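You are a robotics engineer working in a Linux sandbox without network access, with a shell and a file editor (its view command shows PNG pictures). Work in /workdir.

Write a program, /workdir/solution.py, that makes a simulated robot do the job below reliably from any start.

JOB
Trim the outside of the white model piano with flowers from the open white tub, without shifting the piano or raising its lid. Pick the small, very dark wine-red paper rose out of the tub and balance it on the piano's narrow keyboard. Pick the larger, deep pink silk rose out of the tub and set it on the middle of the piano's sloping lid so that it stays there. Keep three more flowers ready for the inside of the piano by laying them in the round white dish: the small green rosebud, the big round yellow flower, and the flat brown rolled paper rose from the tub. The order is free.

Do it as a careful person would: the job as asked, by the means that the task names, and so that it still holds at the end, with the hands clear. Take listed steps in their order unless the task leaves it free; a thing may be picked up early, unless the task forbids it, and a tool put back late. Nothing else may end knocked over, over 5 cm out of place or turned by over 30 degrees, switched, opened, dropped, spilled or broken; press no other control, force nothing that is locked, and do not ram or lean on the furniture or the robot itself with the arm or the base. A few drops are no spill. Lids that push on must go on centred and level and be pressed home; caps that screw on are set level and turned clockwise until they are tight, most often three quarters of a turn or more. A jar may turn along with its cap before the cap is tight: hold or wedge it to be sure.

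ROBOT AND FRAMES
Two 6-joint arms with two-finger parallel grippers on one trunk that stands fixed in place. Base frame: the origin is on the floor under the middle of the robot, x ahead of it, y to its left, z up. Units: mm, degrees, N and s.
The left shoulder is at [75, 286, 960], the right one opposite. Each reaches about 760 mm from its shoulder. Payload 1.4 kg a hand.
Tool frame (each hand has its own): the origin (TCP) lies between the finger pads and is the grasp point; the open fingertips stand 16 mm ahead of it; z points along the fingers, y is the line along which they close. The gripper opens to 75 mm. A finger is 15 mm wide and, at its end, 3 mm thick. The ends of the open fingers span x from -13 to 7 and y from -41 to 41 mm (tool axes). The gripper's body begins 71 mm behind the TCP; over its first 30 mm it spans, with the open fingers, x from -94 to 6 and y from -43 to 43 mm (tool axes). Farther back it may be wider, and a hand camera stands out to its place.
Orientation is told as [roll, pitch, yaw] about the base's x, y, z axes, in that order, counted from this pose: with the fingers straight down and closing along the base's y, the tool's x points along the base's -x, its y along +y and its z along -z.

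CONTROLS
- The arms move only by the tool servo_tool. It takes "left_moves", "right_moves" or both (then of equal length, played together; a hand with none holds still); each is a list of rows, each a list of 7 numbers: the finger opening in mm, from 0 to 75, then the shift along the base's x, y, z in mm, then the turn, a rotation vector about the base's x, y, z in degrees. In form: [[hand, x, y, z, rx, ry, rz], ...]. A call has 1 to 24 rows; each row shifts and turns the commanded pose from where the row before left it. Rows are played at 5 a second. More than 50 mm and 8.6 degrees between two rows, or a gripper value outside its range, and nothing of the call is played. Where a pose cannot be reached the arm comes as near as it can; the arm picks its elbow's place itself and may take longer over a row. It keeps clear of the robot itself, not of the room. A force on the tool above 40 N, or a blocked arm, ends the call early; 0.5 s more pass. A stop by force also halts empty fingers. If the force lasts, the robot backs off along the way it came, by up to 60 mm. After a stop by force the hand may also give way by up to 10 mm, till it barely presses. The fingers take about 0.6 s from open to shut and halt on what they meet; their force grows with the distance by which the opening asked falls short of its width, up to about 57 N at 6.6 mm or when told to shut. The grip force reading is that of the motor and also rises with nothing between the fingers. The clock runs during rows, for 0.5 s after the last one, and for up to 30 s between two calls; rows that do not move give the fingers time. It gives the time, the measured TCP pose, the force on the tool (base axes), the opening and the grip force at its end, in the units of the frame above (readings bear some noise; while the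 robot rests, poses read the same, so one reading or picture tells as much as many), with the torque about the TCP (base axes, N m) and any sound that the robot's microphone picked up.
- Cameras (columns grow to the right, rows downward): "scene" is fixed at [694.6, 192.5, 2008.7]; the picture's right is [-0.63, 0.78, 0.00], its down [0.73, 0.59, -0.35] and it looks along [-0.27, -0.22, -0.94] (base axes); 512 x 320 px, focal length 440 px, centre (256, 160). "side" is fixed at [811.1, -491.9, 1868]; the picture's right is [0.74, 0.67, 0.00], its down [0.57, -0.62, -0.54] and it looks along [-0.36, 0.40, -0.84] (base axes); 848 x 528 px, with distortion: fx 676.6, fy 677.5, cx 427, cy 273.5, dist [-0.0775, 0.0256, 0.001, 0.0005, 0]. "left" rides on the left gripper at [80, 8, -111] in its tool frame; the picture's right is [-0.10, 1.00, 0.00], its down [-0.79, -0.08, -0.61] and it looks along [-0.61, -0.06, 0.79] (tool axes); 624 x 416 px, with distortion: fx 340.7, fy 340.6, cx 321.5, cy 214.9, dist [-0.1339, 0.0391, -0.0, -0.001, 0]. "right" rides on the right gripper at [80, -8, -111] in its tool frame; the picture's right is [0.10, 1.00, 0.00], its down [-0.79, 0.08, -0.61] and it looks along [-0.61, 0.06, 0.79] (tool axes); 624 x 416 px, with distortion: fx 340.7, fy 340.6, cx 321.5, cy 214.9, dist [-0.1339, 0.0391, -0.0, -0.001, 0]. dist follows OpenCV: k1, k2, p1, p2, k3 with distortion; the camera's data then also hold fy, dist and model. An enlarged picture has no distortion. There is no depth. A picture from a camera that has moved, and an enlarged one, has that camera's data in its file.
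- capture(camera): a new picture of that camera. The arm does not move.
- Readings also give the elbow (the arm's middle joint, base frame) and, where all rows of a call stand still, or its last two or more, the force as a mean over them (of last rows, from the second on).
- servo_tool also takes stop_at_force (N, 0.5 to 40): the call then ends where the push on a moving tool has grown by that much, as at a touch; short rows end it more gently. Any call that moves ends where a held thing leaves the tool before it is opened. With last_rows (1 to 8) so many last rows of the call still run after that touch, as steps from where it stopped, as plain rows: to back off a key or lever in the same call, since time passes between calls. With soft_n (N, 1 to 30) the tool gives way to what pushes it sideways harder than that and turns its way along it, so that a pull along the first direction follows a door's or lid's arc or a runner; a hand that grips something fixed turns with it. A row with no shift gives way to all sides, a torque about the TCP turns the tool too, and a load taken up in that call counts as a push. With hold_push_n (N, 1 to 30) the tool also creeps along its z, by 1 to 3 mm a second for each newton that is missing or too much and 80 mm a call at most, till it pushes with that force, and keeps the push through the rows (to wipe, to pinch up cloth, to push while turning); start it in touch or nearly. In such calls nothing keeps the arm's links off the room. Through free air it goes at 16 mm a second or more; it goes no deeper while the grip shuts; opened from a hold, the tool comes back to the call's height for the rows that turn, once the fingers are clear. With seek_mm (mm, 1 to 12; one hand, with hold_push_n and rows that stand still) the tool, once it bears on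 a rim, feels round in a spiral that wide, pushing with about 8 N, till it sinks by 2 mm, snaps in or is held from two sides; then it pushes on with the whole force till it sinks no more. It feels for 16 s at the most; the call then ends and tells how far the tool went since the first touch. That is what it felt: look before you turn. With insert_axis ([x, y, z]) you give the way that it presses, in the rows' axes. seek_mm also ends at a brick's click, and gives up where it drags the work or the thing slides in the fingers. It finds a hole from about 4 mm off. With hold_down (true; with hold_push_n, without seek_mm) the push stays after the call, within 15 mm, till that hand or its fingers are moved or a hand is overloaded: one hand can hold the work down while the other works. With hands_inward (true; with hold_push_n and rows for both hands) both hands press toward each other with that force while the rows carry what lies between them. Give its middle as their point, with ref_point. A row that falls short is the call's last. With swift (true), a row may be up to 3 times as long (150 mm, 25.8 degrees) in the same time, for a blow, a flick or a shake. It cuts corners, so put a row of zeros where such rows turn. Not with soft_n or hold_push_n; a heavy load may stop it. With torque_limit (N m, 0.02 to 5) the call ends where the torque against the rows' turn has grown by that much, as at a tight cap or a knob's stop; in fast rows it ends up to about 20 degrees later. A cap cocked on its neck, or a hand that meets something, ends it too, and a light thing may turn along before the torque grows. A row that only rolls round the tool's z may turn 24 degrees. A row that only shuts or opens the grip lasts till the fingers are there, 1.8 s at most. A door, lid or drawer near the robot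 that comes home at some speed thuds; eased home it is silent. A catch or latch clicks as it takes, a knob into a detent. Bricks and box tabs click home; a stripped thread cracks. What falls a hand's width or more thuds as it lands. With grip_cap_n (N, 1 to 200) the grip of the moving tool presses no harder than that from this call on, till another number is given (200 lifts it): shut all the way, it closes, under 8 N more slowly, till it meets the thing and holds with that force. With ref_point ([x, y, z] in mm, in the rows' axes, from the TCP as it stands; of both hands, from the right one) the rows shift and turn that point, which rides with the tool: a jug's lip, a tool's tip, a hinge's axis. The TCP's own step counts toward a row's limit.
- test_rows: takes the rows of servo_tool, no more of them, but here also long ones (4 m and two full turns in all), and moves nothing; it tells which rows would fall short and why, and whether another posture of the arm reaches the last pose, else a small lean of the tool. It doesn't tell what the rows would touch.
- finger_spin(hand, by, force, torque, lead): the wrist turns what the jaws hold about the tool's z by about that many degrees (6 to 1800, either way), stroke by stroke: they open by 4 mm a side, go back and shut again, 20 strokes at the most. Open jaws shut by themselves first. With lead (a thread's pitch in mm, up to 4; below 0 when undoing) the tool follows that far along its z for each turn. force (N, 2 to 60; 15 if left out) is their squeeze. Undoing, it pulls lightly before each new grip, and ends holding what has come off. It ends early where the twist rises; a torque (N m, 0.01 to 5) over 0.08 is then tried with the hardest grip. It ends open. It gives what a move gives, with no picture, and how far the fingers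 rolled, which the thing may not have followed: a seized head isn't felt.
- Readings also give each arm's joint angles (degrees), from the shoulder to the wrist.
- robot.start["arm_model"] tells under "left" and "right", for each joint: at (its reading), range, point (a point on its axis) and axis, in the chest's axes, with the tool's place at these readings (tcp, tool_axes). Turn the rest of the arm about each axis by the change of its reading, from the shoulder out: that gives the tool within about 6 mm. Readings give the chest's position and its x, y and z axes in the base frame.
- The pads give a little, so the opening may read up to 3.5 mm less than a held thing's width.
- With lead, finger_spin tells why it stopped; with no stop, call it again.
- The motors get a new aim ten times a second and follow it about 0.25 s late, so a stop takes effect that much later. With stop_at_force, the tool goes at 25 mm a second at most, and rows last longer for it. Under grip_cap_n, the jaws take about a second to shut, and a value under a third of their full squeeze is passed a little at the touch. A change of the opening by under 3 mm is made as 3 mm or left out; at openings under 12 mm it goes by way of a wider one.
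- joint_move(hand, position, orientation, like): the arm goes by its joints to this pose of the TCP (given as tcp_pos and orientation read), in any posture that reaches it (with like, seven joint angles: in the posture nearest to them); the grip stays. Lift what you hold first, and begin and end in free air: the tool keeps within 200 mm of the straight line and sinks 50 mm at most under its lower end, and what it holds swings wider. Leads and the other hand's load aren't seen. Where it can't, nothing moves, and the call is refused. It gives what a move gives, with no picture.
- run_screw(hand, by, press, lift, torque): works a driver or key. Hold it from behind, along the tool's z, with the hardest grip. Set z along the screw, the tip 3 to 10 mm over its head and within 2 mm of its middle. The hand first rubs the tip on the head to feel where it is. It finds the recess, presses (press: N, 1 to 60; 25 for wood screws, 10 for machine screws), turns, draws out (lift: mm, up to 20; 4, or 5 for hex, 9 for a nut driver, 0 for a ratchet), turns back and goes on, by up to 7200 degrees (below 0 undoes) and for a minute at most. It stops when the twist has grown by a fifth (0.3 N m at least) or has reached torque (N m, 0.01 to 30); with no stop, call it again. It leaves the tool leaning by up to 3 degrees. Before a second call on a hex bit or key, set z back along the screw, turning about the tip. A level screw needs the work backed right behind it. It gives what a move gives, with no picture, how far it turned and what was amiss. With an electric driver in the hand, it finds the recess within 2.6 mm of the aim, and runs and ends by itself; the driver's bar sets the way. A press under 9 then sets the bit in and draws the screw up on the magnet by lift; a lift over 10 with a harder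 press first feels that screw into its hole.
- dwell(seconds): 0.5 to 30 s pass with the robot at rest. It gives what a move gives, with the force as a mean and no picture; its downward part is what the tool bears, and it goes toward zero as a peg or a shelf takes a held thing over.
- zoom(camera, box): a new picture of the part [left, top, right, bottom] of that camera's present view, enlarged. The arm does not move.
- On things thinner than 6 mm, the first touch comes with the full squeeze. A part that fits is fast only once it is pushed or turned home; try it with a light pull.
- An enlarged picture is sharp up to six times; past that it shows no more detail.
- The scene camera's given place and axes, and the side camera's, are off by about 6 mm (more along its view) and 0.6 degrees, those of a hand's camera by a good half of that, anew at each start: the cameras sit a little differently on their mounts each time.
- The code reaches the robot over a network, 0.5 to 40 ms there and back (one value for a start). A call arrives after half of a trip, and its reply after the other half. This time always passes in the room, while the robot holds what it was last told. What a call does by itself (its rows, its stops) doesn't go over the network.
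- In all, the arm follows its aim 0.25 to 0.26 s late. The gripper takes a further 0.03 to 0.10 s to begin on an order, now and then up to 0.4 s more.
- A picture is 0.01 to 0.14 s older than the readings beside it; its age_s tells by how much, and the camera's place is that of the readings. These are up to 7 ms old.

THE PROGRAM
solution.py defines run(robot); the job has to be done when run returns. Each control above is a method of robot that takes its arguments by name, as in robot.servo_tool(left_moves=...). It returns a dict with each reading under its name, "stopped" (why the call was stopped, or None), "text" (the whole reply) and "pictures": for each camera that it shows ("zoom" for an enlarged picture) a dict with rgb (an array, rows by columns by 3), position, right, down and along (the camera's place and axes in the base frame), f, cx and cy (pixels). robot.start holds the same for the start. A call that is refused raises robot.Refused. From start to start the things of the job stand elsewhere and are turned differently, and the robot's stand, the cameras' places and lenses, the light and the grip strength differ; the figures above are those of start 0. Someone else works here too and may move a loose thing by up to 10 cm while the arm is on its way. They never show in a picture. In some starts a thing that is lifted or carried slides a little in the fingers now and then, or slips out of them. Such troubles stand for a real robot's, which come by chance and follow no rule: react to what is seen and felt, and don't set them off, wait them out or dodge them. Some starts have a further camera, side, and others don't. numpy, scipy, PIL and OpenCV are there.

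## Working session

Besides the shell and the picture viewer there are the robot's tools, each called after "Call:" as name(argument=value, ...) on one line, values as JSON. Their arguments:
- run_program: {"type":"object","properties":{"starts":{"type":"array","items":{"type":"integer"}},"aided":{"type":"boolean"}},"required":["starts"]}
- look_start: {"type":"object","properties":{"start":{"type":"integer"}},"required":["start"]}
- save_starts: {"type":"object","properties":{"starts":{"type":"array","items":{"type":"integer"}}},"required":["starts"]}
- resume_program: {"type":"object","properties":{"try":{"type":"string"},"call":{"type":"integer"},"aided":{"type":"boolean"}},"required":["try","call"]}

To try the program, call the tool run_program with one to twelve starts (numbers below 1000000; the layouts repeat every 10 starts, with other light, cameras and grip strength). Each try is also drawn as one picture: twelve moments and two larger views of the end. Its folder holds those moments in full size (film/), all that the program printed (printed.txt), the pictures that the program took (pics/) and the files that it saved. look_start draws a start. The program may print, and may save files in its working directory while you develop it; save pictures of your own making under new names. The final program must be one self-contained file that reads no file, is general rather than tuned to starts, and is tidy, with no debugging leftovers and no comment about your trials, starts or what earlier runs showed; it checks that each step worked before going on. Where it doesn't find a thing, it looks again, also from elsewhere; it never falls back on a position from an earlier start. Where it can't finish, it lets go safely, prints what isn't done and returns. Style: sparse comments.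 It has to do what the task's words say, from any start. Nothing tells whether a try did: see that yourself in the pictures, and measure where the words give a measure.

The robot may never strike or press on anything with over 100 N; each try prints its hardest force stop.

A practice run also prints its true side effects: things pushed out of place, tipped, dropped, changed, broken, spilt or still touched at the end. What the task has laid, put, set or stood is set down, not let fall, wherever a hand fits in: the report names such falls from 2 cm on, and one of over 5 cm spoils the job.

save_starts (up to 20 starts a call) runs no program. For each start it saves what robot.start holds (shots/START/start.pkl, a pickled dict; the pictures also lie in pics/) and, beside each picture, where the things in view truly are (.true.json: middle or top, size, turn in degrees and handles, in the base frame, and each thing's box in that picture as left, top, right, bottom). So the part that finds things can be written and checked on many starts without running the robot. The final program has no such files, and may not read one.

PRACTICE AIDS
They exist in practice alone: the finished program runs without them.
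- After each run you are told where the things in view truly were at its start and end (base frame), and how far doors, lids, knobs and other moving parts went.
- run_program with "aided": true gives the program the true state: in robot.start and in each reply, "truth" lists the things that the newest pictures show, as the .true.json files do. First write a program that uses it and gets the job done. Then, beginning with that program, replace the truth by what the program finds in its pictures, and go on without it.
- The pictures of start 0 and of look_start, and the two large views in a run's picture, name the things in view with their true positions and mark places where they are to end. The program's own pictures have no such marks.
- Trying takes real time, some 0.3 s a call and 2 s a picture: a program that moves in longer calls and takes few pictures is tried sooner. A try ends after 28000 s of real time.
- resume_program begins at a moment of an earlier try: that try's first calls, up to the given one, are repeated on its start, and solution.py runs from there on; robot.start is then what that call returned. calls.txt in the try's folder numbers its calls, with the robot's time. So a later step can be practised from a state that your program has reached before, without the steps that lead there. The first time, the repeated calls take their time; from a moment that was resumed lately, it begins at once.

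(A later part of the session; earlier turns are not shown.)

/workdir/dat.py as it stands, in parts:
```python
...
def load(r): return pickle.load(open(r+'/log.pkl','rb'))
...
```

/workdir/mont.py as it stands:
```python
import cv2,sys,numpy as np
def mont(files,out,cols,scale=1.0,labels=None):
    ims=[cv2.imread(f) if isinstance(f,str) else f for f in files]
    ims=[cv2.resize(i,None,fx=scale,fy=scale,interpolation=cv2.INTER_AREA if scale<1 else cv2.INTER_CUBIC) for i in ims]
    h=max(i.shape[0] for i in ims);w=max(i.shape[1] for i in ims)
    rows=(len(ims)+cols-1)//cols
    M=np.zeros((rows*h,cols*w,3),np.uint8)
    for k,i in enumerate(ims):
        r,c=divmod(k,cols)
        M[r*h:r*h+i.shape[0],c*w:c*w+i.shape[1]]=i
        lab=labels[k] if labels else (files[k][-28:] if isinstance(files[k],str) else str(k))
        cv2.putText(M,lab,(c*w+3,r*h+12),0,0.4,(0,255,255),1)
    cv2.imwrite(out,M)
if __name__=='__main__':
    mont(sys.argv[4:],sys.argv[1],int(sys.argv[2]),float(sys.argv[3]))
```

```bash
cd /workdir && cat src/60_plan.py src/70_job.py
```

```text
@lru_cache
def hand_shape(hand, opening):
    """Points on the gripper in the tool's frame, and the share of the usual margin that each can do without."""
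    points = []
    for z in (16, 12, 7, 1, -6, -14, -22, -30, -38, -46, -54):
        front = np.interp(z, [-54, -48, -38, -27, 16], [-96, -73, -53, -43, -5])
        thickness = np.interp(z, [-54, -35, -10, 16], [19, 16, 7.5, 3])
        points += [(x, side * (opening / 2 + t), z) for x in np.linspace(front, 6.5, int((6.5 - front) / 9) + 2)
                   for side in (-1, 1) for t in (0, thickness)]
    points += [(x, y, z) for x in (-96, -62, -28, 7) for y in np.linspace(-44, 44, 7) for z in (-56, -78, -101)]
    middle = 8 if hand == "left" else -8
    camera = spread([(-15, -117), (71, -117), (88.5, -104), (101, -123), (84, -138)], 9.0)
    points += [(x, middle + y, z) for x, z in camera for y in (-15, 0, 15)]
    points = np.array(points, float)
    return points, np.interp(points[:, 2], [-10, 12], [0, 4])


@dataclass
class Site:
    """Where a flower is to stand: its foot's pose, on what, and the side from which it comes in."""
    foot: Pose
    cost: float = 0.0
    thing: object = None
    away: np.ndarray = field(default_factory=lambda: np.zeros(3))


@dataclass
class Hold:
    """A way to have the hand at a flower; middle is the flower's middle in the tool's frame."""
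    cost: float
    pose: Pose
    lean: tuple
    opening: int
    middle: np.ndarray
    width: float
    site: Site = None


class Planner:
    MARGIN, HOVER = 3.5, 35.0
    LEANS = [(tilt, roll) for tilt in range(0, 41, 5) for roll in (0, -6, 6, -12, 12)]

    def __init__(self, bench):
        self.bench = bench

    def room(self, arm, poses, opening, kind=None):
        points, spare = hand_shape(arm.hand, opening)
        return (self.bench.distance(np.array([pose(points) for pose in poses]), kind) + spare).min(1)

    def holds(self, arm, flower, lean, middles, site=None):
        """The best hold for each heading that has room, cheapest first."""
        kind, (x, y, _), found = flower.kind, flower.middle - arm.chain.points[0], []
        slant = kind.height * abs(np.sin(np.radians(lean[1])))
        for swing in range(-60, 61, 10):
            axes = attitude(np.degrees(np.arctan2(y, x)) + swing, *lean)
            width, options = 2 * flower.half_width(axes[:, 1]), []
            axes = axes if site is None else site.foot.R @ axes
            for (gap, gap_cost), (middle, cost) in product(((7.5, 0), (4, 2)), middles):
                pose, opening = Pose(flower.middle - axes @ middle, axes), int(min(width + 2 * gap + slant, FULL_OPENING))
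                room = self.room(arm, [pose], opening, kind)[0]
                if room > self.MARGIN:
                    cost += gap_cost + 40 * np.exp(-room / 2.5) + 0.02 * abs(swing) + 0.15 * width
                    options.append(Hold(cost, pose, lean, opening, middle, width, site))
                if room > 7:
                    break
            found += sorted(options, key=cost_of)[:1]
        return sorted(found, key=cost_of)

    def first_in_reach(self, arm, holds):
        return next((h for h in holds if arm.reaches(h.pose) and arm.reaches(h.pose.shifted(UP * self.HOVER), 2)), None)

    def setting(self, arm, kind, grasp, sites):
        holds = []
        for site in sites:
            flower = Flower(kind, site.foot(UP * kind.height / 2), np.eye(2) * (grasp.width / 2) ** 2)
            holds += self.holds(arm, flower, grasp.lean, [(grasp.middle, site.cost)], site)
        return self.first_in_reach(arm, sorted(holds, key=cost_of))

    def transfer(self, arm, flower, sites):
        """The best grasp of a flower that also lets this arm set it down upright at one of the sites."""
        middles = [(np.array([0.5 - 0.45 * max(bite - 1, 0), 0, 16 - bite]), cost)
                   for bite, cost in ((flower.kind.bite, 0), (flower.kind.bite - 3, 2.5))]
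        plans = []
        for tilt, roll in self.LEANS:
            grasp = self.first_in_reach(arm, self.holds(arm, flower, (tilt, roll), middles))
            setting = grasp and self.setting(arm, flower.kind, grasp, sites)
            if setting:
                plans.append((grasp.cost + setting.cost + 0.03 * tilt + 0.1 * abs(roll), grasp, setting))
        return min(plans, key=lambda plan: plan[0], default=None)

    def route(self, arm, goal, opening, kind=None, load=None):
        """Corners of a low way up, over and down to the goal; load is a held flower's middle in the tool's frame."""
        start = arm.pose

        def room(poses):
            space = self.room(arm, poses, opening, kind)
            if load is not None:
                space = np.minimum(space, self.bench.distance(np.array([p(load) for p in poses]), kind) - kind.radius)
            return space.min()

        def raised(pose, z, lean):
            return Pose(lifted(pose.p, max(z, pose.p[2])), pose.R @ turn([0, -lean * (pose.p[0] > 420), 0]))

        for z, lean in product(np.arange(50, 240, 10) + self.bench.table, (0, 8, 16, 24)):
            up, down = raised(start, z, lean), raised(goal, z, lean)
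            over, legs = [up, *between(up, down, 10)], between(start, up, 10) + between(down, goal, 10)
            if room(over) > 14 and room(legs) > min(room([start, goal]), 6) - 0.5:
                if all(arm.reaches(pose, 1.5) for pose in [up, down, *over[::4]]):
                    return [up, down, goal]
        raise Trouble(f"the {arm.hand} arm finds no way to {goal.p.round()}")


def cost_of(option):
    return option.cost


def sharp_scene(robot, detail):
    """The scene camera's picture of the work area, pieced together from enlargements."""
    whole = View.of(robot.capture(camera="scene")["pictures"]["scene"])
    spots = lifted(Grid.over(*WORK_AREA, 20.0).points().reshape(-1, 2), TABLE_GUESS + 40)
    gain = min(6.0, 1 / (detail * whole.scale(spots.mean(0))))
    image = cv2.resize(whole.rgb, None, fx=gain, fy=gain).astype(np.float32)
    view = View(image, whole.f * gain, (whole.centre + 0.5) * gain - 0.5, whole.pose)
    pixels, size = whole.project(spots[whole.sees(spots)]), np.ceil(whole.size / gain)
    for step in np.unique((pixels - pixels.min(0)) // (size - 4), axis=0):
        corner = np.clip(np.floor(pixels.min(0)) + step * (size - 4) - 2, 0, whole.size - size)
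        tile = zoom(robot, "scene", [*corner, *(corner + size)])
        ratio = view.f / tile.f
        warp = np.c_[ratio * np.eye(2), view.centre - ratio * tile.centre]
        inner = cv2.warpAffine(np.pad(np.ones(tile.size[::-1] - 6, np.float32), 3), warp, view.size) > 0.99
        part = cv2.warpAffine(tile.rgb, warp, view.size, flags=cv2.INTER_CUBIC)[inner]
        image[inner] = part * (image[inner].mean(0) / part.mean(0))
    return view


def at(point, *angles):
    return Pose(np.array(point, float), attitude(*angles))


class Job:
    ORDER = (ROLLED, GREEN, YELLOW, PINK, WINE)
    PARK = {"right": at([200, -450, 1000], -30), "left": at([230, 450, 1000], 30)}
    LOOKOUTS = {
        "right": [at([350, -50, 960], 0), at([440, -60, 950], 25, 10, 10), at([360, 30, 940], 40, 10, -10),
                  at([480, -80, 950], -10, 25), at([400, 20, 935], 30, 30), at([370, -80, 930], -15, 15)],
        "left": [at([380, 200, 960], 0), at([470, 130, 960], -30, 10, 10), at([350, 60, 940], -40, 0, -10),
                 at([500, 200, 970], 10, 20), at([420, 60, 940], -10, 25), at([400, 160, 930], 15, 15)]}
    DISH_SLOTS = {YELLOW: (14, 0, 0), GREEN: (-15, 17.5, 0), ROLLED: (-15, -17.5, 0)}
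    GRIP = 5

    def __init__(self, robot):
        self.robot, self.calibration = robot, Calibration(TABLE_GUESS)
        self.arms = {hand: Arm(robot, hand, self.calibration) for hand in HANDS}
        self.bench = Bench(TABLE_GUESS)
        self.planner = Planner(self.bench)
        self.scene = self.raw_scene = self.table_map = None

    def calibrate(self):
        for hand, arm in self.arms.items():
            arm.go(self.PARK[hand])
        self.raw_scene = sharp_scene(self.robot, 0.62)
        self.table_map = TableMap(self.raw_scene, TABLE_GUESS)
        for hand, arm in self.arms.items():
            sights = []
            for pose in self.LOOKOUTS[hand]:
                if arm.reaches(pose):
                    arm.go(*[at([300, pose.p[1] * 2, 990], 0)] * (not sights), pose)
                    sights.append((arm.picture(), arm.q, arm.read))
            arm.go(at([300, arm.pose.p[1] * 2, 990], 0), self.PARK[hand])
            arm.mount = arm.mount.shifted(mount_error([view for view, _, _ in sights]))
            if sum(self.register(arm, replace(view, pose=arm.mount), q, read, 40) for view, q, read in sights) < 3:
                raise Trouble(f"the {hand} camera could not be located")
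        self.calibration.fix_room()
        self.bench.table = self.calibration.table
        self.scene = self.calibration.scene(self.raw_scene)
        self.table_map = TableMap(self.scene, self.bench.table)

    def register(self, arm, view, q, read, search):
        tool = read.moved(self.calibration.error(arm.hand, arm.chain, q, read))
        pixels = self.table_map.match(replace(view, pose=tool @ view.pose), search)
        return pixels is not None and self.calibration.update(arm.hand, arm.chain, q, read, view, self.raw_scene, *pixels)

    def look(self, arm):
        """A hand picture in the base frame; the table in it refines the arm's pose."""
        view = arm.picture()
        self.register(arm, view, arm.q, arm.read, 10)
        return replace(view, pose=arm.pose @ view.pose)

    def travel(self, arm, goal, kind=None, load=None):
        arm.go(*self.planner.route(arm, goal, int(arm.width), kind, load))

    def park(self):
        for hand, arm in self.arms.items():
            if norm(arm.pose.p - self.PARK[hand].p) > 30:
                self.travel(arm, self.PARK[hand])

    def locate_thing(self, thing, view, enough):
        guesses = [self.bench.places[thing]] if thing in self.bench.places else []
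        fits = [fit_outline(view, thing, guess) for guess in guesses]
        if not fits or fits[0][1] < enough:
            fits = [fit_outline(view, thing, guess) for guess in search_outline(view, thing, self.bench.table)]
        pose, fit = max(fits, key=lambda found: found[1])
        if fit >= enough:
            self.bench.places[thing] = pose
        return fit >= enough

    def see_flower(self, view, kind, near, reach, taken=()):
        blob = find_blob(view, kind, near, reach, taken)
        if blob is not None:
            blob = find_blob(view, kind, self.bench.resting(view, view.project(blob.mean(0)), kind.height / 2), 8, taken)
        if blob is not None:
            middle = self.bench.resting(view, view.project(blob.mean(0)), kind.height / 2)
            return Flower(kind, middle, 4 * np.cov(blob[:, :2].T))

    def survey(self, fresh=True):
        if fresh:
            self.park()
            self.scene = self.calibration.scene(sharp_scene(self.robot, 0.9))
        for thing in (PIANO, TUB, DISH):
            if not self.locate_thing(thing, self.scene, 0.65):
                raise Trouble(f"the {thing.name} was not found")
        before, found = self.bench.flowers, {}
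        for kind in KINDS:
            places = [(before[kind].middle, 25)] if kind in before else []
            places += [(self.bench.places[TUB].p + UP * 15, 100)] * (kind in (PINK, WINE, ROLLED))
            for near, reach in places + [(np.array([400, 30, self.bench.table + 15]), 330)]:
                flower = self.see_flower(self.scene, kind, near, reach, found.values())
                if flower:
                    found[kind] = flower
                    break
        self.bench.flowers = found

    def is_done(self, kind):
        if kind not in self.bench.flowers:
            return False
        x, y, z = self.bench.places[PIANO if kind in (PINK, WINE) else DISH].local(self.bench.flowers[kind].middle)
        if kind == WINE:
            return abs(x) < 65 and -24 < y < 0 and z > Piano.KEYS
        if kind == PINK:
            return abs(x + 22) < 28 and abs(y - 124) < 26
        return np.hypot(x, y) < Dish.RADIUS - 0.9 * kind.radius

    def sites(self, kind):
        piano = self.bench.places[PIANO]
        if kind == WINE:
            return [Site(Pose(piano([x, -18, Piano.KEYS]), np.eye(3)), abs(x) / 30, PIANO, -piano.R[:, 1]) for x in (0, -15, -30)]
        if kind == PINK:
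            spot = np.array([-21.0, 120.0])
            return [Site(Pose(piano(lifted(spot, PIANO.lid_height(spot))), turn(-piano.R[:, 1] * Piano.SLOPE)), 0, PIANO)]
        dish, sites = self.bench.places[DISH].p, []
        x, y, _ = dish - self.arms["right"].chain.points[0]
        slot = dish + turn([0, 0, np.degrees(np.arctan2(y, x))]) @ self.DISH_SLOTS[kind]
        base = 0.75 * kind.radius * turn(np.outer(range(0, 360, 30), UP))[:, :, 0]
        others = [flower for other, flower in self.bench.flowers.items() if other != kind]
        for spot in lifted(Grid.over(dish[:2] - 30, dish[:2] + 31, 3.0).points().reshape(-1, 2), dish[2] + Dish.FLOOR):
            gap = min([flower.distance(spot) - kind.radius for flower in others], default=99)
            rise = self.bench.ground(spot + base).max() - spot[2]
            if norm(spot - dish) < 30:
                sites.append(Site(Pose(spot + UP * rise, np.eye(3)), 0.3 * norm(spot - slot) + rise + 2 * np.exp(-gap / 2), DISH))
        return sorted(sites, key=cost_of)[:2]

    def spare_sites(self):
        """Bare spots of the table between the arms."""
        grid = Grid.over([230, -120], np.array([540, 260]), 2.0)
        image, valid = self.scene.top_view(grid, self.bench.table, blur(self.scene.rgb, 1.5))
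        level = brightness(image, 1)
        bare = valid & (norm(chroma(image, valid)) < 0.1) & (np.abs(level - np.median(level)) < 0.45)
        spots = lifted(grid.points(), self.bench.table)
        room = np.minimum(distance_transform_edt(np.pad(bare, 1))[1:-1, 1:-1] * grid.cell, self.bench.distance(spots + UP * 200) * 0 + 99)
        best = np.unravel_index(room.argmax(), room.shape)
        return [Site(Pose(spots[best], np.eye(3)))] if room[best] > 32 else []

    def sighted(self, view, kind, expected, reach=8):
        """How far a flower shows from an expected place, across the line of sight."""
        blob = find_blob(view, kind, expected, reach)
        return None if blob is None else blob.mean(0) - expected

    def pick(self, arm, kind, grasp):
        flower = self.bench.flowers[kind]
        arm.set_opening(grasp.opening)
        *way, hover = self.planner.route(arm, grasp.pose.shifted(UP * Planner.HOVER), grasp.opening)
        arm.go(*way)
        self.look(arm)
        for height in (Planner.HOVER, 12, 0):
            pose = grasp.pose.shifted(UP * height)
            arm.go(pose, stride=8)
            arm.settle(pose, 1.5 if height else 1.0)
            view = self.look(arm)
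            miss = self.sighted(view, kind, flower.middle)
            trace("pick", height, "off", arm.pose.p - pose.p, "miss", None if miss is None else arm.pose.R.T @ miss)
            if miss is None or norm(miss) > 6:
                raise Trouble(f"the {kind.name} is no longer where it was")
        arm.set_opening(0, grip_cap_n=self.GRIP)
        arm.set_opening(0)
        trace("width", arm.width, "of", grasp.width)
        if not 0.55 * grasp.width < arm.width < grasp.width + 7:
            raise Trouble(f"the {kind.name} was missed")
        view = arm.picture()
        middle = arm.pose.local(flower.middle) * [1, 0, 1]
        blob = find_blob(view, kind, middle, 8)
        trace("held", middle, None if blob is None else blob.mean(0) - middle)
        return replace(grasp, middle=middle, width=arm.width)

    def place(self, arm, kind, grasp):
        setting = self.planner.setting(arm, kind, grasp, self.sites_now)
        if setting is None:
            raise Trouble(f"there is no way to set the {kind.name} down")
        site, goal = setting.site, setting.pose
        self.travel(arm, goal.shifted(UP * Planner.HOVER + site.away * 10), kind, grasp.middle)
        for height, out in ((Planner.HOVER, 10), (15, 8), (6, 2), (1.0, 0)):
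            pose = goal.shifted(UP * height + site.away * out)
            arm.go(pose, stride=6)
            arm.settle(pose, 1.5 if height > 10 else 0.9)
            view = self.look(arm)
            miss = self.sighted(view, kind, arm.pose(grasp.middle))
            trace("place", height, "off", arm.pose.p - pose.p, "w", arm.width, "in hand", None if miss is None else arm.pose.R.T @ miss)
            if kind == WINE:
                piano, fit = fit_keys(view, self.bench.places[PIANO])
                trace("keys", self.bench.places[PIANO].local(piano.p), round(fit, 2))
                if fit > 0.4 and height > 10:
                    goal = setting.pose.shifted(piano.p - self.bench.places[PIANO].p)
        arm.set_opening(setting.opening)
        self.bench.flowers[kind] = Flower(kind, arm.pose(grasp.middle), np.eye(2) * kind.radius ** 2)
        arm.go(goal.shifted(UP * 8 + site.away * 4), goal.shifted(UP * Planner.HOVER + site.away * 15), stride=6)
        trace("left at", self.sighted(self.look(arm), kind, self.bench.flowers[kind].middle))

    def bring(self, kind):
        flower = self.bench.flowers[kind]
        hands = HANDS[::-1] if kind == PINK else HANDS
        for sites in (self.sites(kind), self.spare_sites()):
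            for hand in hands:
                plan = self.planner.transfer(self.arms[hand], flower, sites)
                if plan:
                    arm, self.sites_now = self.arms[hand], sites
                    trace("PLAN", kind.name, hand, plan[1].lean, plan[1].opening, round(plan[1].cost, 1), round(plan[2].cost, 1), plan[2].site.foot.p)
                    return self.place(arm, kind, self.pick(arm, kind, plan[1]))
        raise Trouble(f"the {kind.name} is out of reach")

    def run(self):
        self.calibrate()
        self.survey(False)
        tries = dict.fromkeys(self.ORDER, 0)
        while True:
            kind = next((k for k in self.ORDER if not self.is_done(k) and tries[k] < 3 and k in self.bench.flowers), None)
            if kind is None:
                break
            tries[kind] += 1
            try:
                self.bring(kind)
            except Trouble as trouble:
                print(trouble)
                for arm in self.arms.values():
                    if arm.opening == 0:
                        arm.set_opening(min(arm.width + 12, 75))
            self.survey()
        print("not done:", [k.name for k in self.ORDER if not self.is_done(k)])


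def trace(*words):
    print(*words)


def run(robot):
    Job(robot).run()
```

```bash
cd /workdir && cat runs/010_start2/trace.txt; ls runs/010_start2; ls runs/010_start2/pics | head -80; cat sv.py; cat runs/010_start2/printed.txt | tail -30
```

```text
45 PLAN rolled paper rose right (0, -12) 41 9.1 7.2 [ 323.7 -144.6  766.8]
51 pick 35.0 off [-3.3 -3.8 -4.2] miss [-0.4  0.3 -0.2]
53 pick 12 off [ 0.4 -2.5  0.3] miss [-0.4  0.3 -0.2]
63 pick 0 off [-2.3 -1.8  0.9] miss [-0.7  1.  -0.5]
64    true rolled [ 590 -128  771  -85    0]
64    true tub [ 529 -100  789  -90    0]
65 width 0.0 of 23.024673131923038
65 PRINT the rolled paper rose was missed
78 PLAN rolled paper rose right (10, -12) 40 9.8 8.0 [ 323.6 -144.6  766.8]
92 pick 35.0 off [-1.3 -0.3  0.6] miss [-2.1  0.6 -1. ]
99 pick 12 off [-2.8 -1.9  0.1] miss [-5.9  1.3 -3.3]
99 PRINT the rolled paper rose is no longer where it was
111 PLAN rolled paper rose right (10, -12) 40 9.8 8.0 [ 323.6 -144.6  766.8]
117 pick 35.0 off [-0.8 -0.1  1. ] miss [-2.5  1.  -1.1]
121 pick 12 off [-2.5 -1.9 -1.6] miss [-5.9  1.1 -3.4]
121 PRINT the rolled paper rose is no longer where it was
133 PLAN green rosebud right (0, 0) 43 4.8 12.3 [ 305.6 -120.6  766.8]
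138 pick 35.0 off [-0.6 -0.4  0.7] miss [ 1.3 -0.9  0.7]
140 pick 12 off [-0.6 -0.3  0.1] miss [ 1.2 -1.   0.8]
146 pick 0 off [-2.1 -0.7 -0.9] miss [ 1.  -0.8  0.7]
147    true green [383 -12 773  97   0]
148 width 22.1 of 28.462451636632462
149 held [-3.8 -0.   9.3] [0.5 0.8 0.3]
150    true green [ 311 -119  812   52    1]
151    true green [ 311 -119  813   51    1]
152 place 35.0 off [-0.7 -1.1  1.1] w 22.1 in hand [1.5 0.5 1. ]
153    true green [ 312 -118  793   51    1]
154 place 15 off [-0.1 -0.6  0.4] w 22.1 in hand [1.6 0.4 1.1]
155    true green [ 312 -118  783   51    1]
156 place 6 off [ 0.1 -0.5 -0.4] w 22.1 in hand [1.5 0.4 1. ]
157    true green [ 312 -118  781   51    0]
164 place 1.0 off [ 0.3 -0.4  0.9] w 22.1 in hand [0.8 0.6 0.5]
165    true green [ 311 -118  781   51    0]
165    true dish [ 333 -120  772 -123    0]
167 left at [0.7 1.4 0.3]
178 PLAN yellow flower right (0, 0) 57 7.4 12.8 [ 340.4 -116.9  767. ]
188 pick 35.0 off [-1.5 -1.3 -0.2] miss [ 1.3 -0.1  0.7]
191 pick 12 off [-2.9 -3.  -0.1] miss [ 1.3 -0.2  0.8]
201 pick 0 off [-2.6 -2.8 -3.6] miss [ 1.3 -0.1  1. ]
202    true yellow [354  51 775 102   1]
203 width 31.0 of 42.63210228866452
204 held [-4.4 -0.   5.7] [-0.8  0.6 -0.6]
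205    true yellow [ 347 -116  814   45    1]
206    true yellow [ 345 -116  814   45    1]
207 place 35.0 off [-0.6 -1.1  0. ] w 31.0 in hand [0.9 0.2 0.7]
208    true yellow [ 346 -116  794   45    1]
209 place 15 off [-0.1 -0.4  0.3] w 31.0 in hand [ 0.9 -0.1  0.7]
210    true yellow [ 346 -116  784   45    1]
211 place 6 off [-0.4 -0.6 -0.5] w 31.0 in hand [4.2 1.6 2.9]
212    true yellow [ 346 -116  783   45    1]
214    true yellow [ 346 -116  784   48   11]
215 place 1.0 off [ 0.1 -1.   0. ] w 26.4 in hand [-2.1  0.2 -1.5]
216    true yellow [ 344 -114  783   48    0]
218 left at [-5.2  1.9 -2.1]
229 PLAN pink silk rose left (35, 0) 57 10.5 7.5 [581.1 131.4 875.5]
236 pick 35.0 off [-0.6 -0.2  1.3] miss [-0.   3.   0.2]
239 pick 12 off [-1.7 -1.9 -2.6] miss None
239 PRINT the pink silk rose is no longer where it was
251 PLAN pink silk rose left (35, 0) 57 10.5 7.5 [581.1 131.4 875.5]
260 pick 35.0 off [ 0.9 -0.5  0.6] miss [1.8 0.8 0.8]
266 pick 12 off [-0.1 -0.8  0.7] miss None
266 PRINT the pink silk rose is no longer where it was
278 PLAN pink silk rose left (35, 0) 57 10.5 7.5 [581.1 131.5 875.5]
284 pick 35.0 off [ 0.7 -0.9 -0.7] miss [1.9 0.8 0.9]
291 pick 12 off [ 0.4  1.3 -0.2] miss None
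291 PRINT the pink silk rose is no longer where it was
303 PLAN wine-red paper rose right (35, 0) 37 6.4 6.5 [472.4  43.8 823.3]
309 pick 35.0 off [-0.1 -0.5 -0.3] miss [0.4 1.5 0.1]
311 pick 12 off [-1.  -0.7  0. ] miss [0.3 1.7 0.1]
314 pick 0 off [-0.5 -0.7  0.3] miss [-0.5  1.3 -0.4]
315    true wine [583 -75 775 -71   5]
316    true wine [583 -74 775 -72   9]
316 width 16.8 of 22.266335127507844
317 held [-1.8  0.  11.1] [-1.   1.9 -0.7]
318    true wine [466  39 868 -65   9]
319    true wine [468  39 868 -65   9]
320 place 35.0 off [-1.2 -0.2 -0.6] w 16.8 in hand [-1.6  0.9 -1.1]
320 keys [ 0.6 -1.5  1. ] 0.91
321    true wine [467  40 850 -65   9]
322 place 15 off [-2.3  0.5  0.2] w 16.8 in hand [-0.9  1.5 -0.6]
322 keys [ 0.6 -1.4  0.6] 0.89
323    true wine [475  44 844 -65   9]
324    true wine [474  43 842 -65   9]
325    true wine [473  42 840 -65   9]
326    true wine [474  43 841 -65   9]
327    true wine [473  42 840 -65   9]
328    true wine [474  43 841 -65   9]
329    true wine [473  42 840 -65   9]
331    true wine [474  43 841 -65   9]
332 place 6 off [-0.6  0.5  0.2] w 16.8 in hand [-0.8  0.9 -0.6]
332 keys [ 0.6 -1.8  0.7] 0.87
333    true wine [477  45 839 -65   9]
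334    true wine [477  43 835 -65   9]
337    true wine [477  44 837 -65   9]
338    true wine [476  43 836 -65  10]
339    true wine [477  44 837 -65  10]
340    true wine [476  43 835 -65  10]
341    true wine [476  43 836 -65  10]
342 place 1.0 off [-0.6 -0.3 -0.5] w 16.8 in hand [-1.   0.7 -0.7]
342 keys [ 0.7 -1.9  0.7] 0.76
343    true wine [478  47 834 -69  23]
344    true wine [477  51 833 -66  28]
345 left at [-3.9  5.7 -0.2]
357 PRINT not done: ['rolled paper rose', 'pink silk rose']
357 real 460 cpu 79
calls.txt
film
film.png
log.pkl
pics
printed.txt
solution.py
trace.txt
000_left.json
000_left.png
000_right.json
000_right.png
000_scene.json
000_scene.png
000_side.json
000_side.png
004_scene.json
004_scene.png
005_zoom.json
005_zoom.png
006_zoom.json
006_zoom.png
007_zoom.json
007_zoom.png
008_zoom.json
008_zoom.png
009_zoom.json
009_zoom.png
010_zoom.json
010_zoom.png
011_zoom.json
011_zoom.png
012_zoom.json
012_zoom.png
013_zoom.json
013_zoom.png
014_zoom.json
014_zoom.png
015_zoom.json
015_zoom.png
016_zoom.json
016_zoom.png
017_zoom.json
017_zoom.png
018_zoom.json
018_zoom.png
019_zoom.json
019_zoom.png
020_zoom.json
020_zoom.png
023_zoom.json
023_zoom.png
025_zoom.json
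025_zoom.png
027_zoom.json
027_zoom.png
030_zoom.json
030_zoom.png
032_zoom.json
032_zoom.png
035_zoom.json
035_zoom.png
039_zoom.json
039_zoom.png
041_zoom.json
041_zoom.png
043_zoom.json
043_zoom.png
046_zoom.json
046_zoom.png
048_zoom.json
048_zoom.png
050_zoom.json
050_zoom.png
058_zoom.json
058_zoom.png
060_zoom.json
060_zoom.png
062_zoom.json
062_zoom.png
074_zoom.json
074_zoom.png
082_scene.json
082_scene.png
083_zoom.json
083_zoom.png
084_zoom.json
084_zoom.png
import sys,glob
from mont import mont
r=glob.glob(f'/workdir/runs/{sys.argv[1]}*')[0]
fs=[glob.glob(f'{r}/pics/{int(n):03d}_*.png')[0] for n in sys.argv[2:]]
mont(fs,'/workdir/v/a.png',3,.8 if len(fs)>3 else .85,labels=sys.argv[2:])
the rolled paper rose was missed
the rolled paper rose is no longer where it was
the rolled paper rose is no longer where it was
the pink silk rose is no longer where it was
the pink silk rose is no longer where it was
the pink silk rose is no longer where it was
not done: ['rolled paper rose', 'pink silk rose']
```

View /workdir/start0/pics/000_side.png

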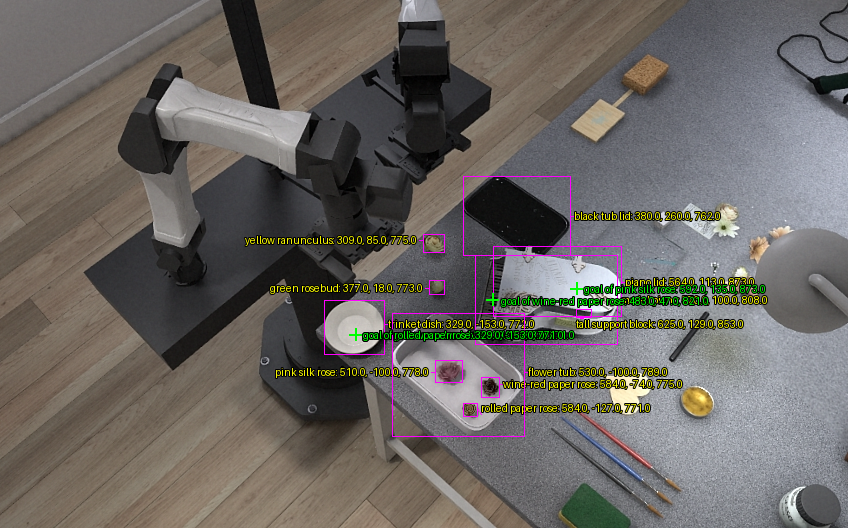

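```bash
cd /workdir && ls shots/2 shots/2/pics; python3 -c "
import json,glob
for f in sorted(glob.glob('shots/2/pics/*side*.true.json')+glob.glob('shots/2/*side*.true.json')):
    d=json.load(open(f))
    t=d['things'] if isinstance(d,dict) else d
    for x in t: print({k:v for k,v in x.items() if k!='box'})
    if isinstance(d,dict): print({k:v for k,v in d.items() if k!='things'})
"; head -30 runs/010_start2/calls.txt | cut -c1-200
```

```text
shots/2:
pics
start.pkl

shots/2/pics:
000_left.json
000_left.png
000_left.true.json
000_right.json
000_right.png
000_right.true.json
000_scene.json
000_scene.png
000_scene.true.json
000_side.json
000_side.png
000_side.true.json
{'name': 'wine-red paper rose', 'centre': [584.0, -74.0, 775.0], 'size': [27.0, 33.0, 23.0], 'yaw': -90.0, 'tilt': 0, 'foot_top_z': [763.0, 786.0]}
{'name': 'piano keyboard', 'top': [483.0, 47.0, 821.0], 'size': [140.0, 26.0], 'yaw': -60.0}
{'name': 'pink silk rose', 'centre': [510.0, -100.0, 778.0], 'size': [46.0, 40.0, 30.0], 'yaw': -90.0, 'tilt': 0, 'foot_top_z': [763.0, 793.0]}
{'name': 'piano lid top', 'top': [591.0, 135.0, 873.0], 'size': [80.0, 70.0], 'yaw': -60.0}
{'name': 'green rosebud', 'centre': [385.0, -13.0, 773.0], 'size': [25.0, 27.0, 26.0], 'yaw': 98.0, 'tilt': 0, 'foot_top_z': [760.0, 786.0]}
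{'name': 'trinket dish', 'centre': [334.0, -121.0, 772.0], 'size': [110.0, 110.0, 24.0], 'yaw': -122.0, 'tilt': 0, 'foot_top_z': [760.0, 784.0]}
{'name': 'yellow ranunculus', 'centre': [355.0, 51.0, 775.0], 'size': [44.0, 42.0, 29.0], 'yaw': 101.0, 'tilt': 0, 'foot_top_z': [760.0, 789.0]}
{'name': 'rolled paper rose', 'centre': [584.0, -127.0, 771.0], 'size': [25.0, 24.0, 15.0], 'yaw': -90.0, 'tilt': 0, 'foot_top_z': [763.0, 778.0]}
{'name': 'tall support block', 'centre': [520.0, 68.0, 853.0], 'size': [28.0, 23.0, 36.0], 'yaw': -60.0, 'tilt': 0, 'foot_top_z': [835.0, 871.0]}
{'name': 'black tub lid', 'centre': [380.0, 260.0, 762.0], 'size': [134.0, 207.0, 4.0], 'yaw': -90.0, 'tilt': 0, 'foot_top_z': [760.0, 763.0]}
{'name': 'piano lid', 'centre': [564.0, 113.0, 873.0], 'handles': [[548.0, 10.0, 889.0]], 'moves': 'turns', 'axis': [-0.87, -0.5, 0.0], 'pivot': [562.0, 186.0, 857.0], 'now': 11.9, 'shut_open': [12.0, 96.0]}
{'name': 'flower tub', 'centre': [530.0, -100.0, 789.0], 'size': [130.0, 203.0, 58.0], 'yaw': -90.0, 'tilt': 0, 'foot_top_z': [760.0, 818.0]}
{'name': 'model piano', 'centre': [570.0, 100.0, 808.0], 'size': [155.0, 235.0, 97.0], 'yaw': -60.0, 'tilt': 0, 'foot_top_z': [760.0, 857.0]}
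{'name': 'tall support block', 'centre': [625.0, 129.0, 853.0], 'size': [28.0, 23.0, 36.0], 'yaw': -60.0, 'tilt': 0, 'foot_top_z': [835.0, 871.0]}
{'name': 'glass mixing mat', 'centre': [613.0, 318.0, 762.0], 'size': [210.0, 150.0, 4.0], 'yaw': -90.0, 'tilt': 0, 'foot_top_z': [760.0, 764.0]}
{'time_s': 0.0}
1 4.0 s servo_tool
2 7.6 s servo_tool
3 7.6 s capture
4 7.7 s zoom
5 7.8 s zoom
6 7.9 s zoom
7 8.0 s zoom
8 8.2 s zoom
9 8.3 s zoom
10 8.4 s zoom
11 8.5 s zoom
12 8.6 s zoom
13 8.7 s zoom
14 8.8 s zoom
15 9.0 s zoom
16 9.1 s zoom
17 9.2 s zoom
18 9.3 s zoom
19 9.4 s zoom
20 14.4 s servo_tool
21 14.5 s zoom
22 16.8 s servo_tool
23 16.9 s zoom
24 19.0 s servo_tool
25 19.1 s zoom
26 22.5 s servo_tool
27 22.5 s zoom
28 25.5 s servo_tool
29 25.5 s zoom
30 28.7 s servo_tool
```

```bash
cd /workdir && cp solution.py stub.py && cat > solution.py <<'E'
def run(robot):
    robot.dwell(seconds=0.5)
E
cat > sv.py <<'E'
import sys,glob,pickle
from mont import mont
def files(r):
    start,log=pickle.load(open(r+'/log.pkl','rb'))
    fs=sorted(f for f in glob.glob(r+'/pics/*.png') if not f.split('/')[-1].startswith('000'))
    fs.sort(key=lambda f:int(f.split('/')[-1].split('_')[0]))
    calls=[i+1 for i,(n,k,rep) in enumerate(log) if n in('zoom','capture')]
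    return dict(zip(calls[::-1],fs[::-1]))
if __name__=='__main__':
    r=glob.glob(f'/workdir/runs/{sys.argv[1]}*')[0]
    F=files(r);ns=[min(F,key=lambda c:abs(c-int(n)+.1)) for n in sys.argv[2:]]
    mont([F[n] for n in ns],'/workdir/v/a.png',3 if len(ns)>4 else 2,.8 if len(ns)>4 else .9,labels=[str(n) for n in ns])
E
python3 sv.py 010 63 146 149 201 204 215; cat mont.py
```

```text
import cv2,sys,numpy as np
def mont(files,out,cols,scale=1.0,labels=None):
    ims=[cv2.imread(f) if isinstance(f,str) else f for f in files]
    ims=[cv2.resize(i,None,fx=scale,fy=scale,interpolation=cv2.INTER_AREA if scale<1 else cv2.INTER_CUBIC) for i in ims]
    h=max(i.shape[0] for i in ims);w=max(i.shape[1] for i in ims)
    rows=(len(ims)+cols-1)//cols
    M=np.zeros((rows*h,cols*w,3),np.uint8)
    for k,i in enumerate(ims):
        r,c=divmod(k,cols)
        M[r*h:r*h+i.shape[0],c*w:c*w+i.shape[1]]=i
        lab=labels[k] if labels else (files[k][-28:] if isinstance(files[k],str) else str(k))
        cv2.putText(M,lab,(c*w+3,r*h+12),0,0.4,(0,255,255),1)
    cv2.imwrite(out,M)
if __name__=='__main__':
    mont(sys.argv[4:],sys.argv[1],int(sys.argv[2]),float(sys.argv[3]))
```

Call:
resume_program(try="010_start2", call=167)

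```text
start 2: the program ran to its end; ended at 221 s after 1 calls; force stops 0; side effects: none; picture: runs/011_start2/film.png
truly, at the start (base frame, mm): wine-red paper rose middle [584.0, -74.0, 775.0], turned -90.0 degrees; piano keyboard top [483.0, 47.0, 821.0], turned -60.0 degrees; pink silk rose middle [510.0, -100.0, 778.0], turned -90.0 degrees; piano lid top top [591.0, 135.0, 873.0], turned -60.0 degrees; green rosebud middle [385.0, -13.0, 773.0], turned 98.0 degrees; trinket dish middle [334.0, -121.0, 772.0], turned -122.0 degrees; yellow ranunculus middle [355.0, 51.0, 775.0], turned 101.0 degrees; rolled paper rose middle [584.0, -127.0, 771.0], turned -90.0 degrees; tall support block middle [520.0, 68.0, 853.0], turned -60.0 degrees; black tub lid middle [380.0, 260.0, 762.0], turned -90.0 degrees; piano lid middle [564.0, 113.0, 873.0], turned to 11.9 degrees (shut 12.0, open 96.0); flower tub middle [530.0, -100.0, 789.0], turned -90.0 degrees; model piano middle [570.0, 100.0, 808.0], turned -60.0 degrees; tall support block middle [625.0, 129.0, 853.0], turned -60.0 degrees; glass mixing mat middle [613.0, 318.0, 762.0], turned -90.0 degrees
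truly, at the end (base frame, mm): wine-red paper rose middle [584.0, -74.0, 775.0], turned -90.0 degrees; piano keyboard top [483.0, 47.0, 821.0], turned -60.0 degrees; pink silk rose middle [510.0, -100.0, 778.0], turned -90.0 degrees; piano lid top top [591.0, 135.0, 873.0], turned -60.0 degrees; green rosebud middle [311.0, -118.0, 781.0], turned 51.0 degrees; trinket dish middle [333.0, -120.0, 772.0], turned -123.0 degrees; yellow ranunculus middle [355.0, 51.0, 775.0], turned 101.0 degrees; rolled paper rose middle [590.0, -128.0, 771.0], turned -85.0 degrees; flower tub middle [529.0, -100.0, 789.0], turned -90.0 degrees; tall support block middle [520.0, 68.0, 853.0], turned -60.0 degrees; wooden plaque middle [350.0, 600.0, 766.0], turned -90.0 degrees; model piano middle [570.0, 100.0, 808.0], turned -60.0 degrees; black tub lid middle [380.0, 260.0, 762.0], turned -90.0 degrees; piano lid middle [564.0, 113.0, 873.0], turned to 11.9 degrees (shut 12.0, open 96.0); wooden craft stick middle [350.0, 700.0, 761.0], turned -90.0 degrees; tall support block middle [625.0, 129.0, 853.0], turned -60.0 degrees
truly, parts that move: piano lid turns from 12 (shut) to 96 (open) degrees: 11.9 at the start, 11.9 to 11.9 on the way, 11.9 at the end
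```

View /workdir/v/a.png

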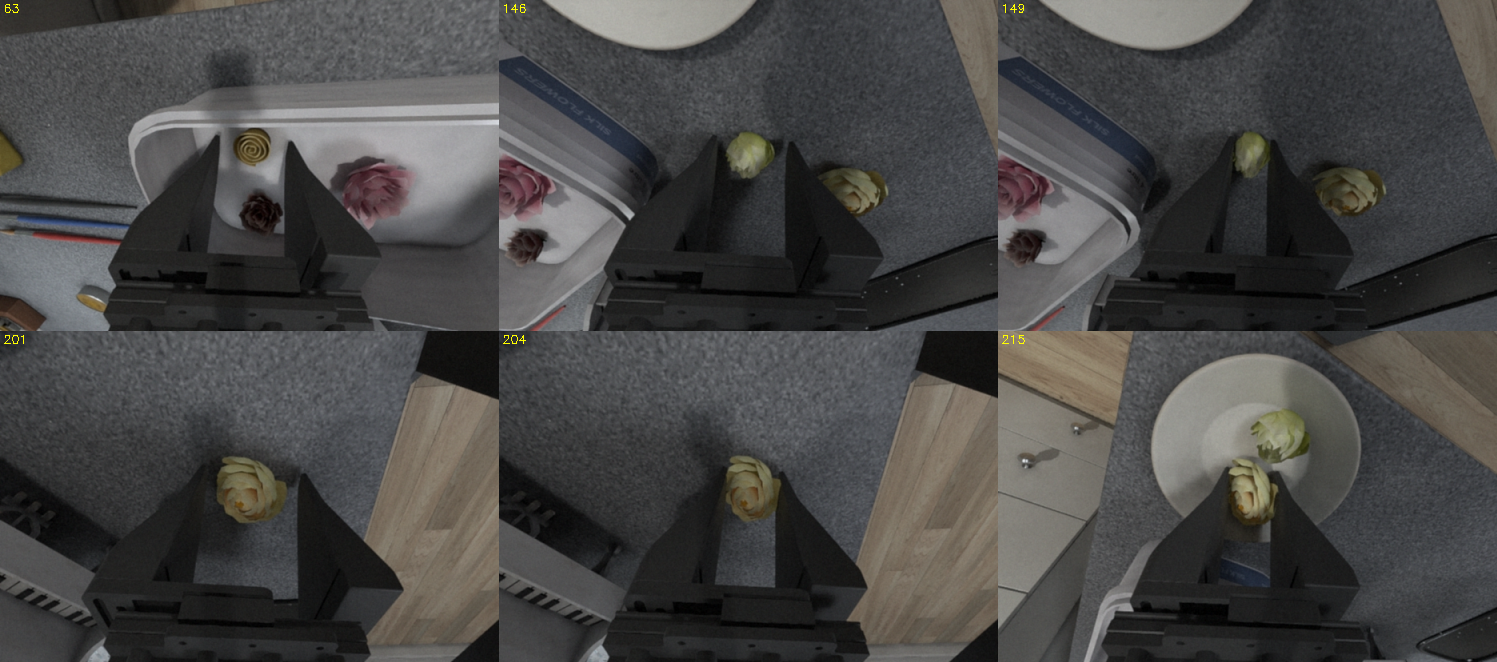

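Call:
resume_program(try="010_start2", call=204)

```text
start 2: the program ran to its end; ended at 265 s after 1 calls; force stops 0; side effects: ranunculus yellow is still touched; picture: runs/012_start2/film.png
truly, at the start (base frame, mm): wine-red paper rose middle [584.0, -74.0, 775.0], turned -90.0 degrees; piano keyboard top [483.0, 47.0, 821.0], turned -60.0 degrees; pink silk rose middle [510.0, -100.0, 778.0], turned -90.0 degrees; piano lid top top [591.0, 135.0, 873.0], turned -60.0 degrees; green rosebud middle [385.0, -13.0, 773.0], turned 98.0 degrees; trinket dish middle [334.0, -121.0, 772.0], turned -122.0 degrees; yellow ranunculus middle [355.0, 51.0, 775.0], turned 101.0 degrees; rolled paper rose middle [584.0, -127.0, 771.0], turned -90.0 degrees; tall support block middle [520.0, 68.0, 853.0], turned -60.0 degrees; black tub lid middle [380.0, 260.0, 762.0], turned -90.0 degrees; piano lid middle [564.0, 113.0, 873.0], turned to 11.9 degrees (shut 12.0, open 96.0); flower tub middle [530.0, -100.0, 789.0], turned -90.0 degrees; model piano middle [570.0, 100.0, 808.0], turned -60.0 degrees; tall support block middle [625.0, 129.0, 853.0], turned -60.0 degrees; glass mixing mat middle [613.0, 318.0, 762.0], turned -90.0 degrees
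truly, at the end (base frame, mm): wine-red paper rose middle [584.0, -74.0, 775.0], turned -90.0 degrees; piano keyboard top [483.0, 47.0, 821.0], turned -60.0 degrees; pink silk rose middle [510.0, -100.0, 778.0], turned -90.0 degrees; piano lid top top [591.0, 135.0, 873.0], turned -60.0 degrees; green rosebud middle [311.0, -118.0, 781.0], turned 51.0 degrees; trinket dish middle [333.0, -120.0, 772.0], turned -123.0 degrees; yellow ranunculus middle [354.0, 51.0, 775.0], turned 102.0 degrees; rolled paper rose middle [590.0, -128.0, 771.0], turned -85.0 degrees; tall support block middle [520.0, 68.0, 853.0], turned -60.0 degrees; black tub lid middle [380.0, 260.0, 762.0], turned -90.0 degrees; model piano middle [570.0, 100.0, 808.0], turned -60.0 degrees; flower tub middle [529.0, -100.0, 789.0], turned -90.0 degrees; piano lid middle [564.0, 113.0, 873.0], turned to 11.9 degrees (shut 12.0, open 96.0); tall support block middle [625.0, 129.0, 853.0], turned -60.0 degrees; wooden plaque middle [350.0, 600.0, 766.0], turned -90.0 degrees; wooden craft stick middle [350.0, 700.0, 761.0], turned -90.0 degrees
truly, parts that move: piano lid turns from 12 (shut) to 96 (open) degrees: 11.9 at the start, 11.9 to 11.9 on the way, 11.9 at the end
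```

Call:
resume_program(try="010_start2", call=218)

```text
start 2: the program ran to its end; ended at 283 s after 1 calls; force stops 0; side effects: none; picture: runs/013_start2/film.png
truly, at the start (base frame, mm): wine-red paper rose middle [584.0, -74.0, 775.0], turned -90.0 degrees; piano keyboard top [483.0, 47.0, 821.0], turned -60.0 degrees; pink silk rose middle [510.0, -100.0, 778.0], turned -90.0 degrees; piano lid top top [591.0, 135.0, 873.0], turned -60.0 degrees; green rosebud middle [385.0, -13.0, 773.0], turned 98.0 degrees; trinket dish middle [334.0, -121.0, 772.0], turned -122.0 degrees; yellow ranunculus middle [355.0, 51.0, 775.0], turned 101.0 degrees; rolled paper rose middle [584.0, -127.0, 771.0], turned -90.0 degrees; tall support block middle [520.0, 68.0, 853.0], turned -60.0 degrees; black tub lid middle [380.0, 260.0, 762.0], turned -90.0 degrees; piano lid middle [564.0, 113.0, 873.0], turned to 11.9 degrees (shut 12.0, open 96.0); flower tub middle [530.0, -100.0, 789.0], turned -90.0 degrees; model piano middle [570.0, 100.0, 808.0], turned -60.0 degrees; tall support block middle [625.0, 129.0, 853.0], turned -60.0 degrees; glass mixing mat middle [613.0, 318.0, 762.0], turned -90.0 degrees
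truly, at the end (base frame, mm): wine-red paper rose middle [584.0, -74.0, 775.0], turned -90.0 degrees; piano keyboard top [483.0, 47.0, 821.0], turned -60.0 degrees; pink silk rose middle [510.0, -100.0, 778.0], turned -90.0 degrees; piano lid top top [591.0, 135.0, 873.0], turned -60.0 degrees; green rosebud middle [311.0, -118.0, 781.0], turned 51.0 degrees; trinket dish middle [333.0, -120.0, 772.0], turned -123.0 degrees; yellow ranunculus middle [344.0, -114.0, 783.0], turned 48.0 degrees; rolled paper rose middle [590.0, -128.0, 771.0], turned -85.0 degrees; flower tub middle [529.0, -100.0, 789.0], turned -90.0 degrees; tall support block middle [520.0, 68.0, 853.0], turned -60.0 degrees; wooden plaque middle [350.0, 600.0, 766.0], turned -90.0 degrees; model piano middle [570.0, 100.0, 808.0], turned -60.0 degrees; piano lid middle [564.0, 113.0, 873.0], turned to 11.9 degrees (shut 12.0, open 96.0); black tub lid middle [380.0, 260.0, 762.0], turned -90.0 degrees; wooden craft stick middle [350.0, 700.0, 761.0], turned -90.0 degrees; tall support block middle [625.0, 129.0, 853.0], turned -60.0 degrees
truly, parts that move: piano lid turns from 12 (shut) to 96 (open) degrees: 11.9 at the start, 11.9 to 11.9 on the way, 11.9 at the end
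```

Call:
resume_program(try="010_start2", call=314)

```text
start 2: the program ran to its end; ended at 403 s after 1 calls; force stops 0; side effects: none; picture: runs/014_start2/film.png
truly, at the start (base frame, mm): wine-red paper rose middle [584.0, -74.0, 775.0], turned -90.0 degrees; piano keyboard top [483.0, 47.0, 821.0], turned -60.0 degrees; pink silk rose middle [510.0, -100.0, 778.0], turned -90.0 degrees; piano lid top top [591.0, 135.0, 873.0], turned -60.0 degrees; green rosebud middle [385.0, -13.0, 773.0], turned 98.0 degrees; trinket dish middle [334.0, -121.0, 772.0], turned -122.0 degrees; yellow ranunculus middle [355.0, 51.0, 775.0], turned 101.0 degrees; rolled paper rose middle [584.0, -127.0, 771.0], turned -90.0 degrees; tall support block middle [520.0, 68.0, 853.0], turned -60.0 degrees; black tub lid middle [380.0, 260.0, 762.0], turned -90.0 degrees; piano lid middle [564.0, 113.0, 873.0], turned to 11.9 degrees (shut 12.0, open 96.0); flower tub middle [530.0, -100.0, 789.0], turned -90.0 degrees; model piano middle [570.0, 100.0, 808.0], turned -60.0 degrees; tall support block middle [625.0, 129.0, 853.0], turned -60.0 degrees; glass mixing mat middle [613.0, 318.0, 762.0], turned -90.0 degrees
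truly, at the end (base frame, mm): wine-red paper rose middle [584.0, -74.0, 775.0], turned -90.0 degrees; piano keyboard top [483.0, 47.0, 821.0], turned -60.0 degrees; pink silk rose middle [510.0, -100.0, 778.0], turned -90.0 degrees; piano lid top top [591.0, 135.0, 873.0], turned -60.0 degrees; green rosebud middle [311.0, -118.0, 781.0], turned 51.0 degrees; trinket dish middle [333.0, -120.0, 772.0], turned -123.0 degrees; yellow ranunculus middle [344.0, -114.0, 783.0], turned 48.0 degrees; rolled paper rose middle [590.0, -128.0, 771.0], turned -85.0 degrees; flower tub middle [529.0, -100.0, 789.0], turned -90.0 degrees; tall support block middle [520.0, 68.0, 853.0], turned -60.0 degrees; model piano middle [570.0, 100.0, 808.0], turned -60.0 degrees; piano lid middle [564.0, 113.0, 873.0], turned to 11.9 degrees (shut 12.0, open 96.0); tall support block middle [625.0, 129.0, 853.0], turned -60.0 degrees; large wooden heart middle [759.0, 90.0, 761.0], turned -85.0 degrees; art brush middle [820.0, -56.0, 765.0], turned 0.0 degrees; art brush middle [820.0, -28.0, 765.0], turned 0.0 degrees
truly, parts that move: piano lid turns from 12 (shut) to 96 (open) degrees: 11.9 at the start, 11.9 to 11.9 on the way, 11.9 at the end
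```

```bash
cd /workdir && python3 sv.py 010 239 314 317 332 342 345; python3 - <<'E'
import pickle
start,log=pickle.load(open('runs/010_start2/log.pkl','rb'))
for i in (146,147,201,202,314,315,316,342,343):
    n,k,r=log[i]
    print(i+1,n,{a:b for a,b in k.items() if 'moves' not in a},r.get('right_opening'),r.get('right_gripper_force'),r.get('clock'))
print(log[314][2]['text'])
E
```

```text
147 servo_tool {'grip_cap_n': 5} 21.8 3.3 197.6
148 servo_tool {} 22.1 3.6 198.7
202 servo_tool {'grip_cap_n': 5} 33.0 12.4 263.2
203 servo_tool {} 31.0 3.5 264.4
315 servo_tool {'grip_cap_n': 5} 20.1 15.4 404.2
316 servo_tool {} 16.8 4.2 405.4
317 zoom {'camera': 'right', 'box': [0, 0, 624, 416]} None None None
343 servo_tool {} 30.7 0.0 437.8
344 servo_tool {} 30.7 0.1 440.1
clock: 404.2
left_tcp_pos: [236.0, 451.8, 994.4]
left_orientation: [0.4, -0.3, 28.5]
left_ft_force: [1.3, 0.0, -0.6]
left_mean force: [0.79, 0.16, -0.38]
left_moment: [-0.03, -0.01, 0.0]
left_opening: 57.1
left_gripper_force: 0.0
left_joint angles: [-38.7, 0.5, 0.0, 100.7, 78.4, 90.3, -10.2]
left_elbow: [77.1, 314.0, 1224.2]
right_tcp_pos: [577.8, -68.4, 790.2]
right_orientation: [-2.8, -38.0, 27.3]
right_ft_force: [1.1, 0.7, 0.0]
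right_mean force: [3.08, 1.18, -0.5]
right_moment: [-0.01, -0.01, -0.02]
right_opening: 20.1
right_gripper_force: 15.4
right_joint angles: [24.6, 52.4, 0.0, 78.5, 11.0, 91.2, -2.1]
right_elbow: [267.9, -205.1, 1120.8]
right joints allow a turn about the tool's z of: [120.0, -110.0]
chest position: [-0.1, 0.0, 960.1]
chest axes: [[1.0, 0.0, 0.0], [0.0, 1.0, 0.0], [0.0, 0.0, 1.0]]
```

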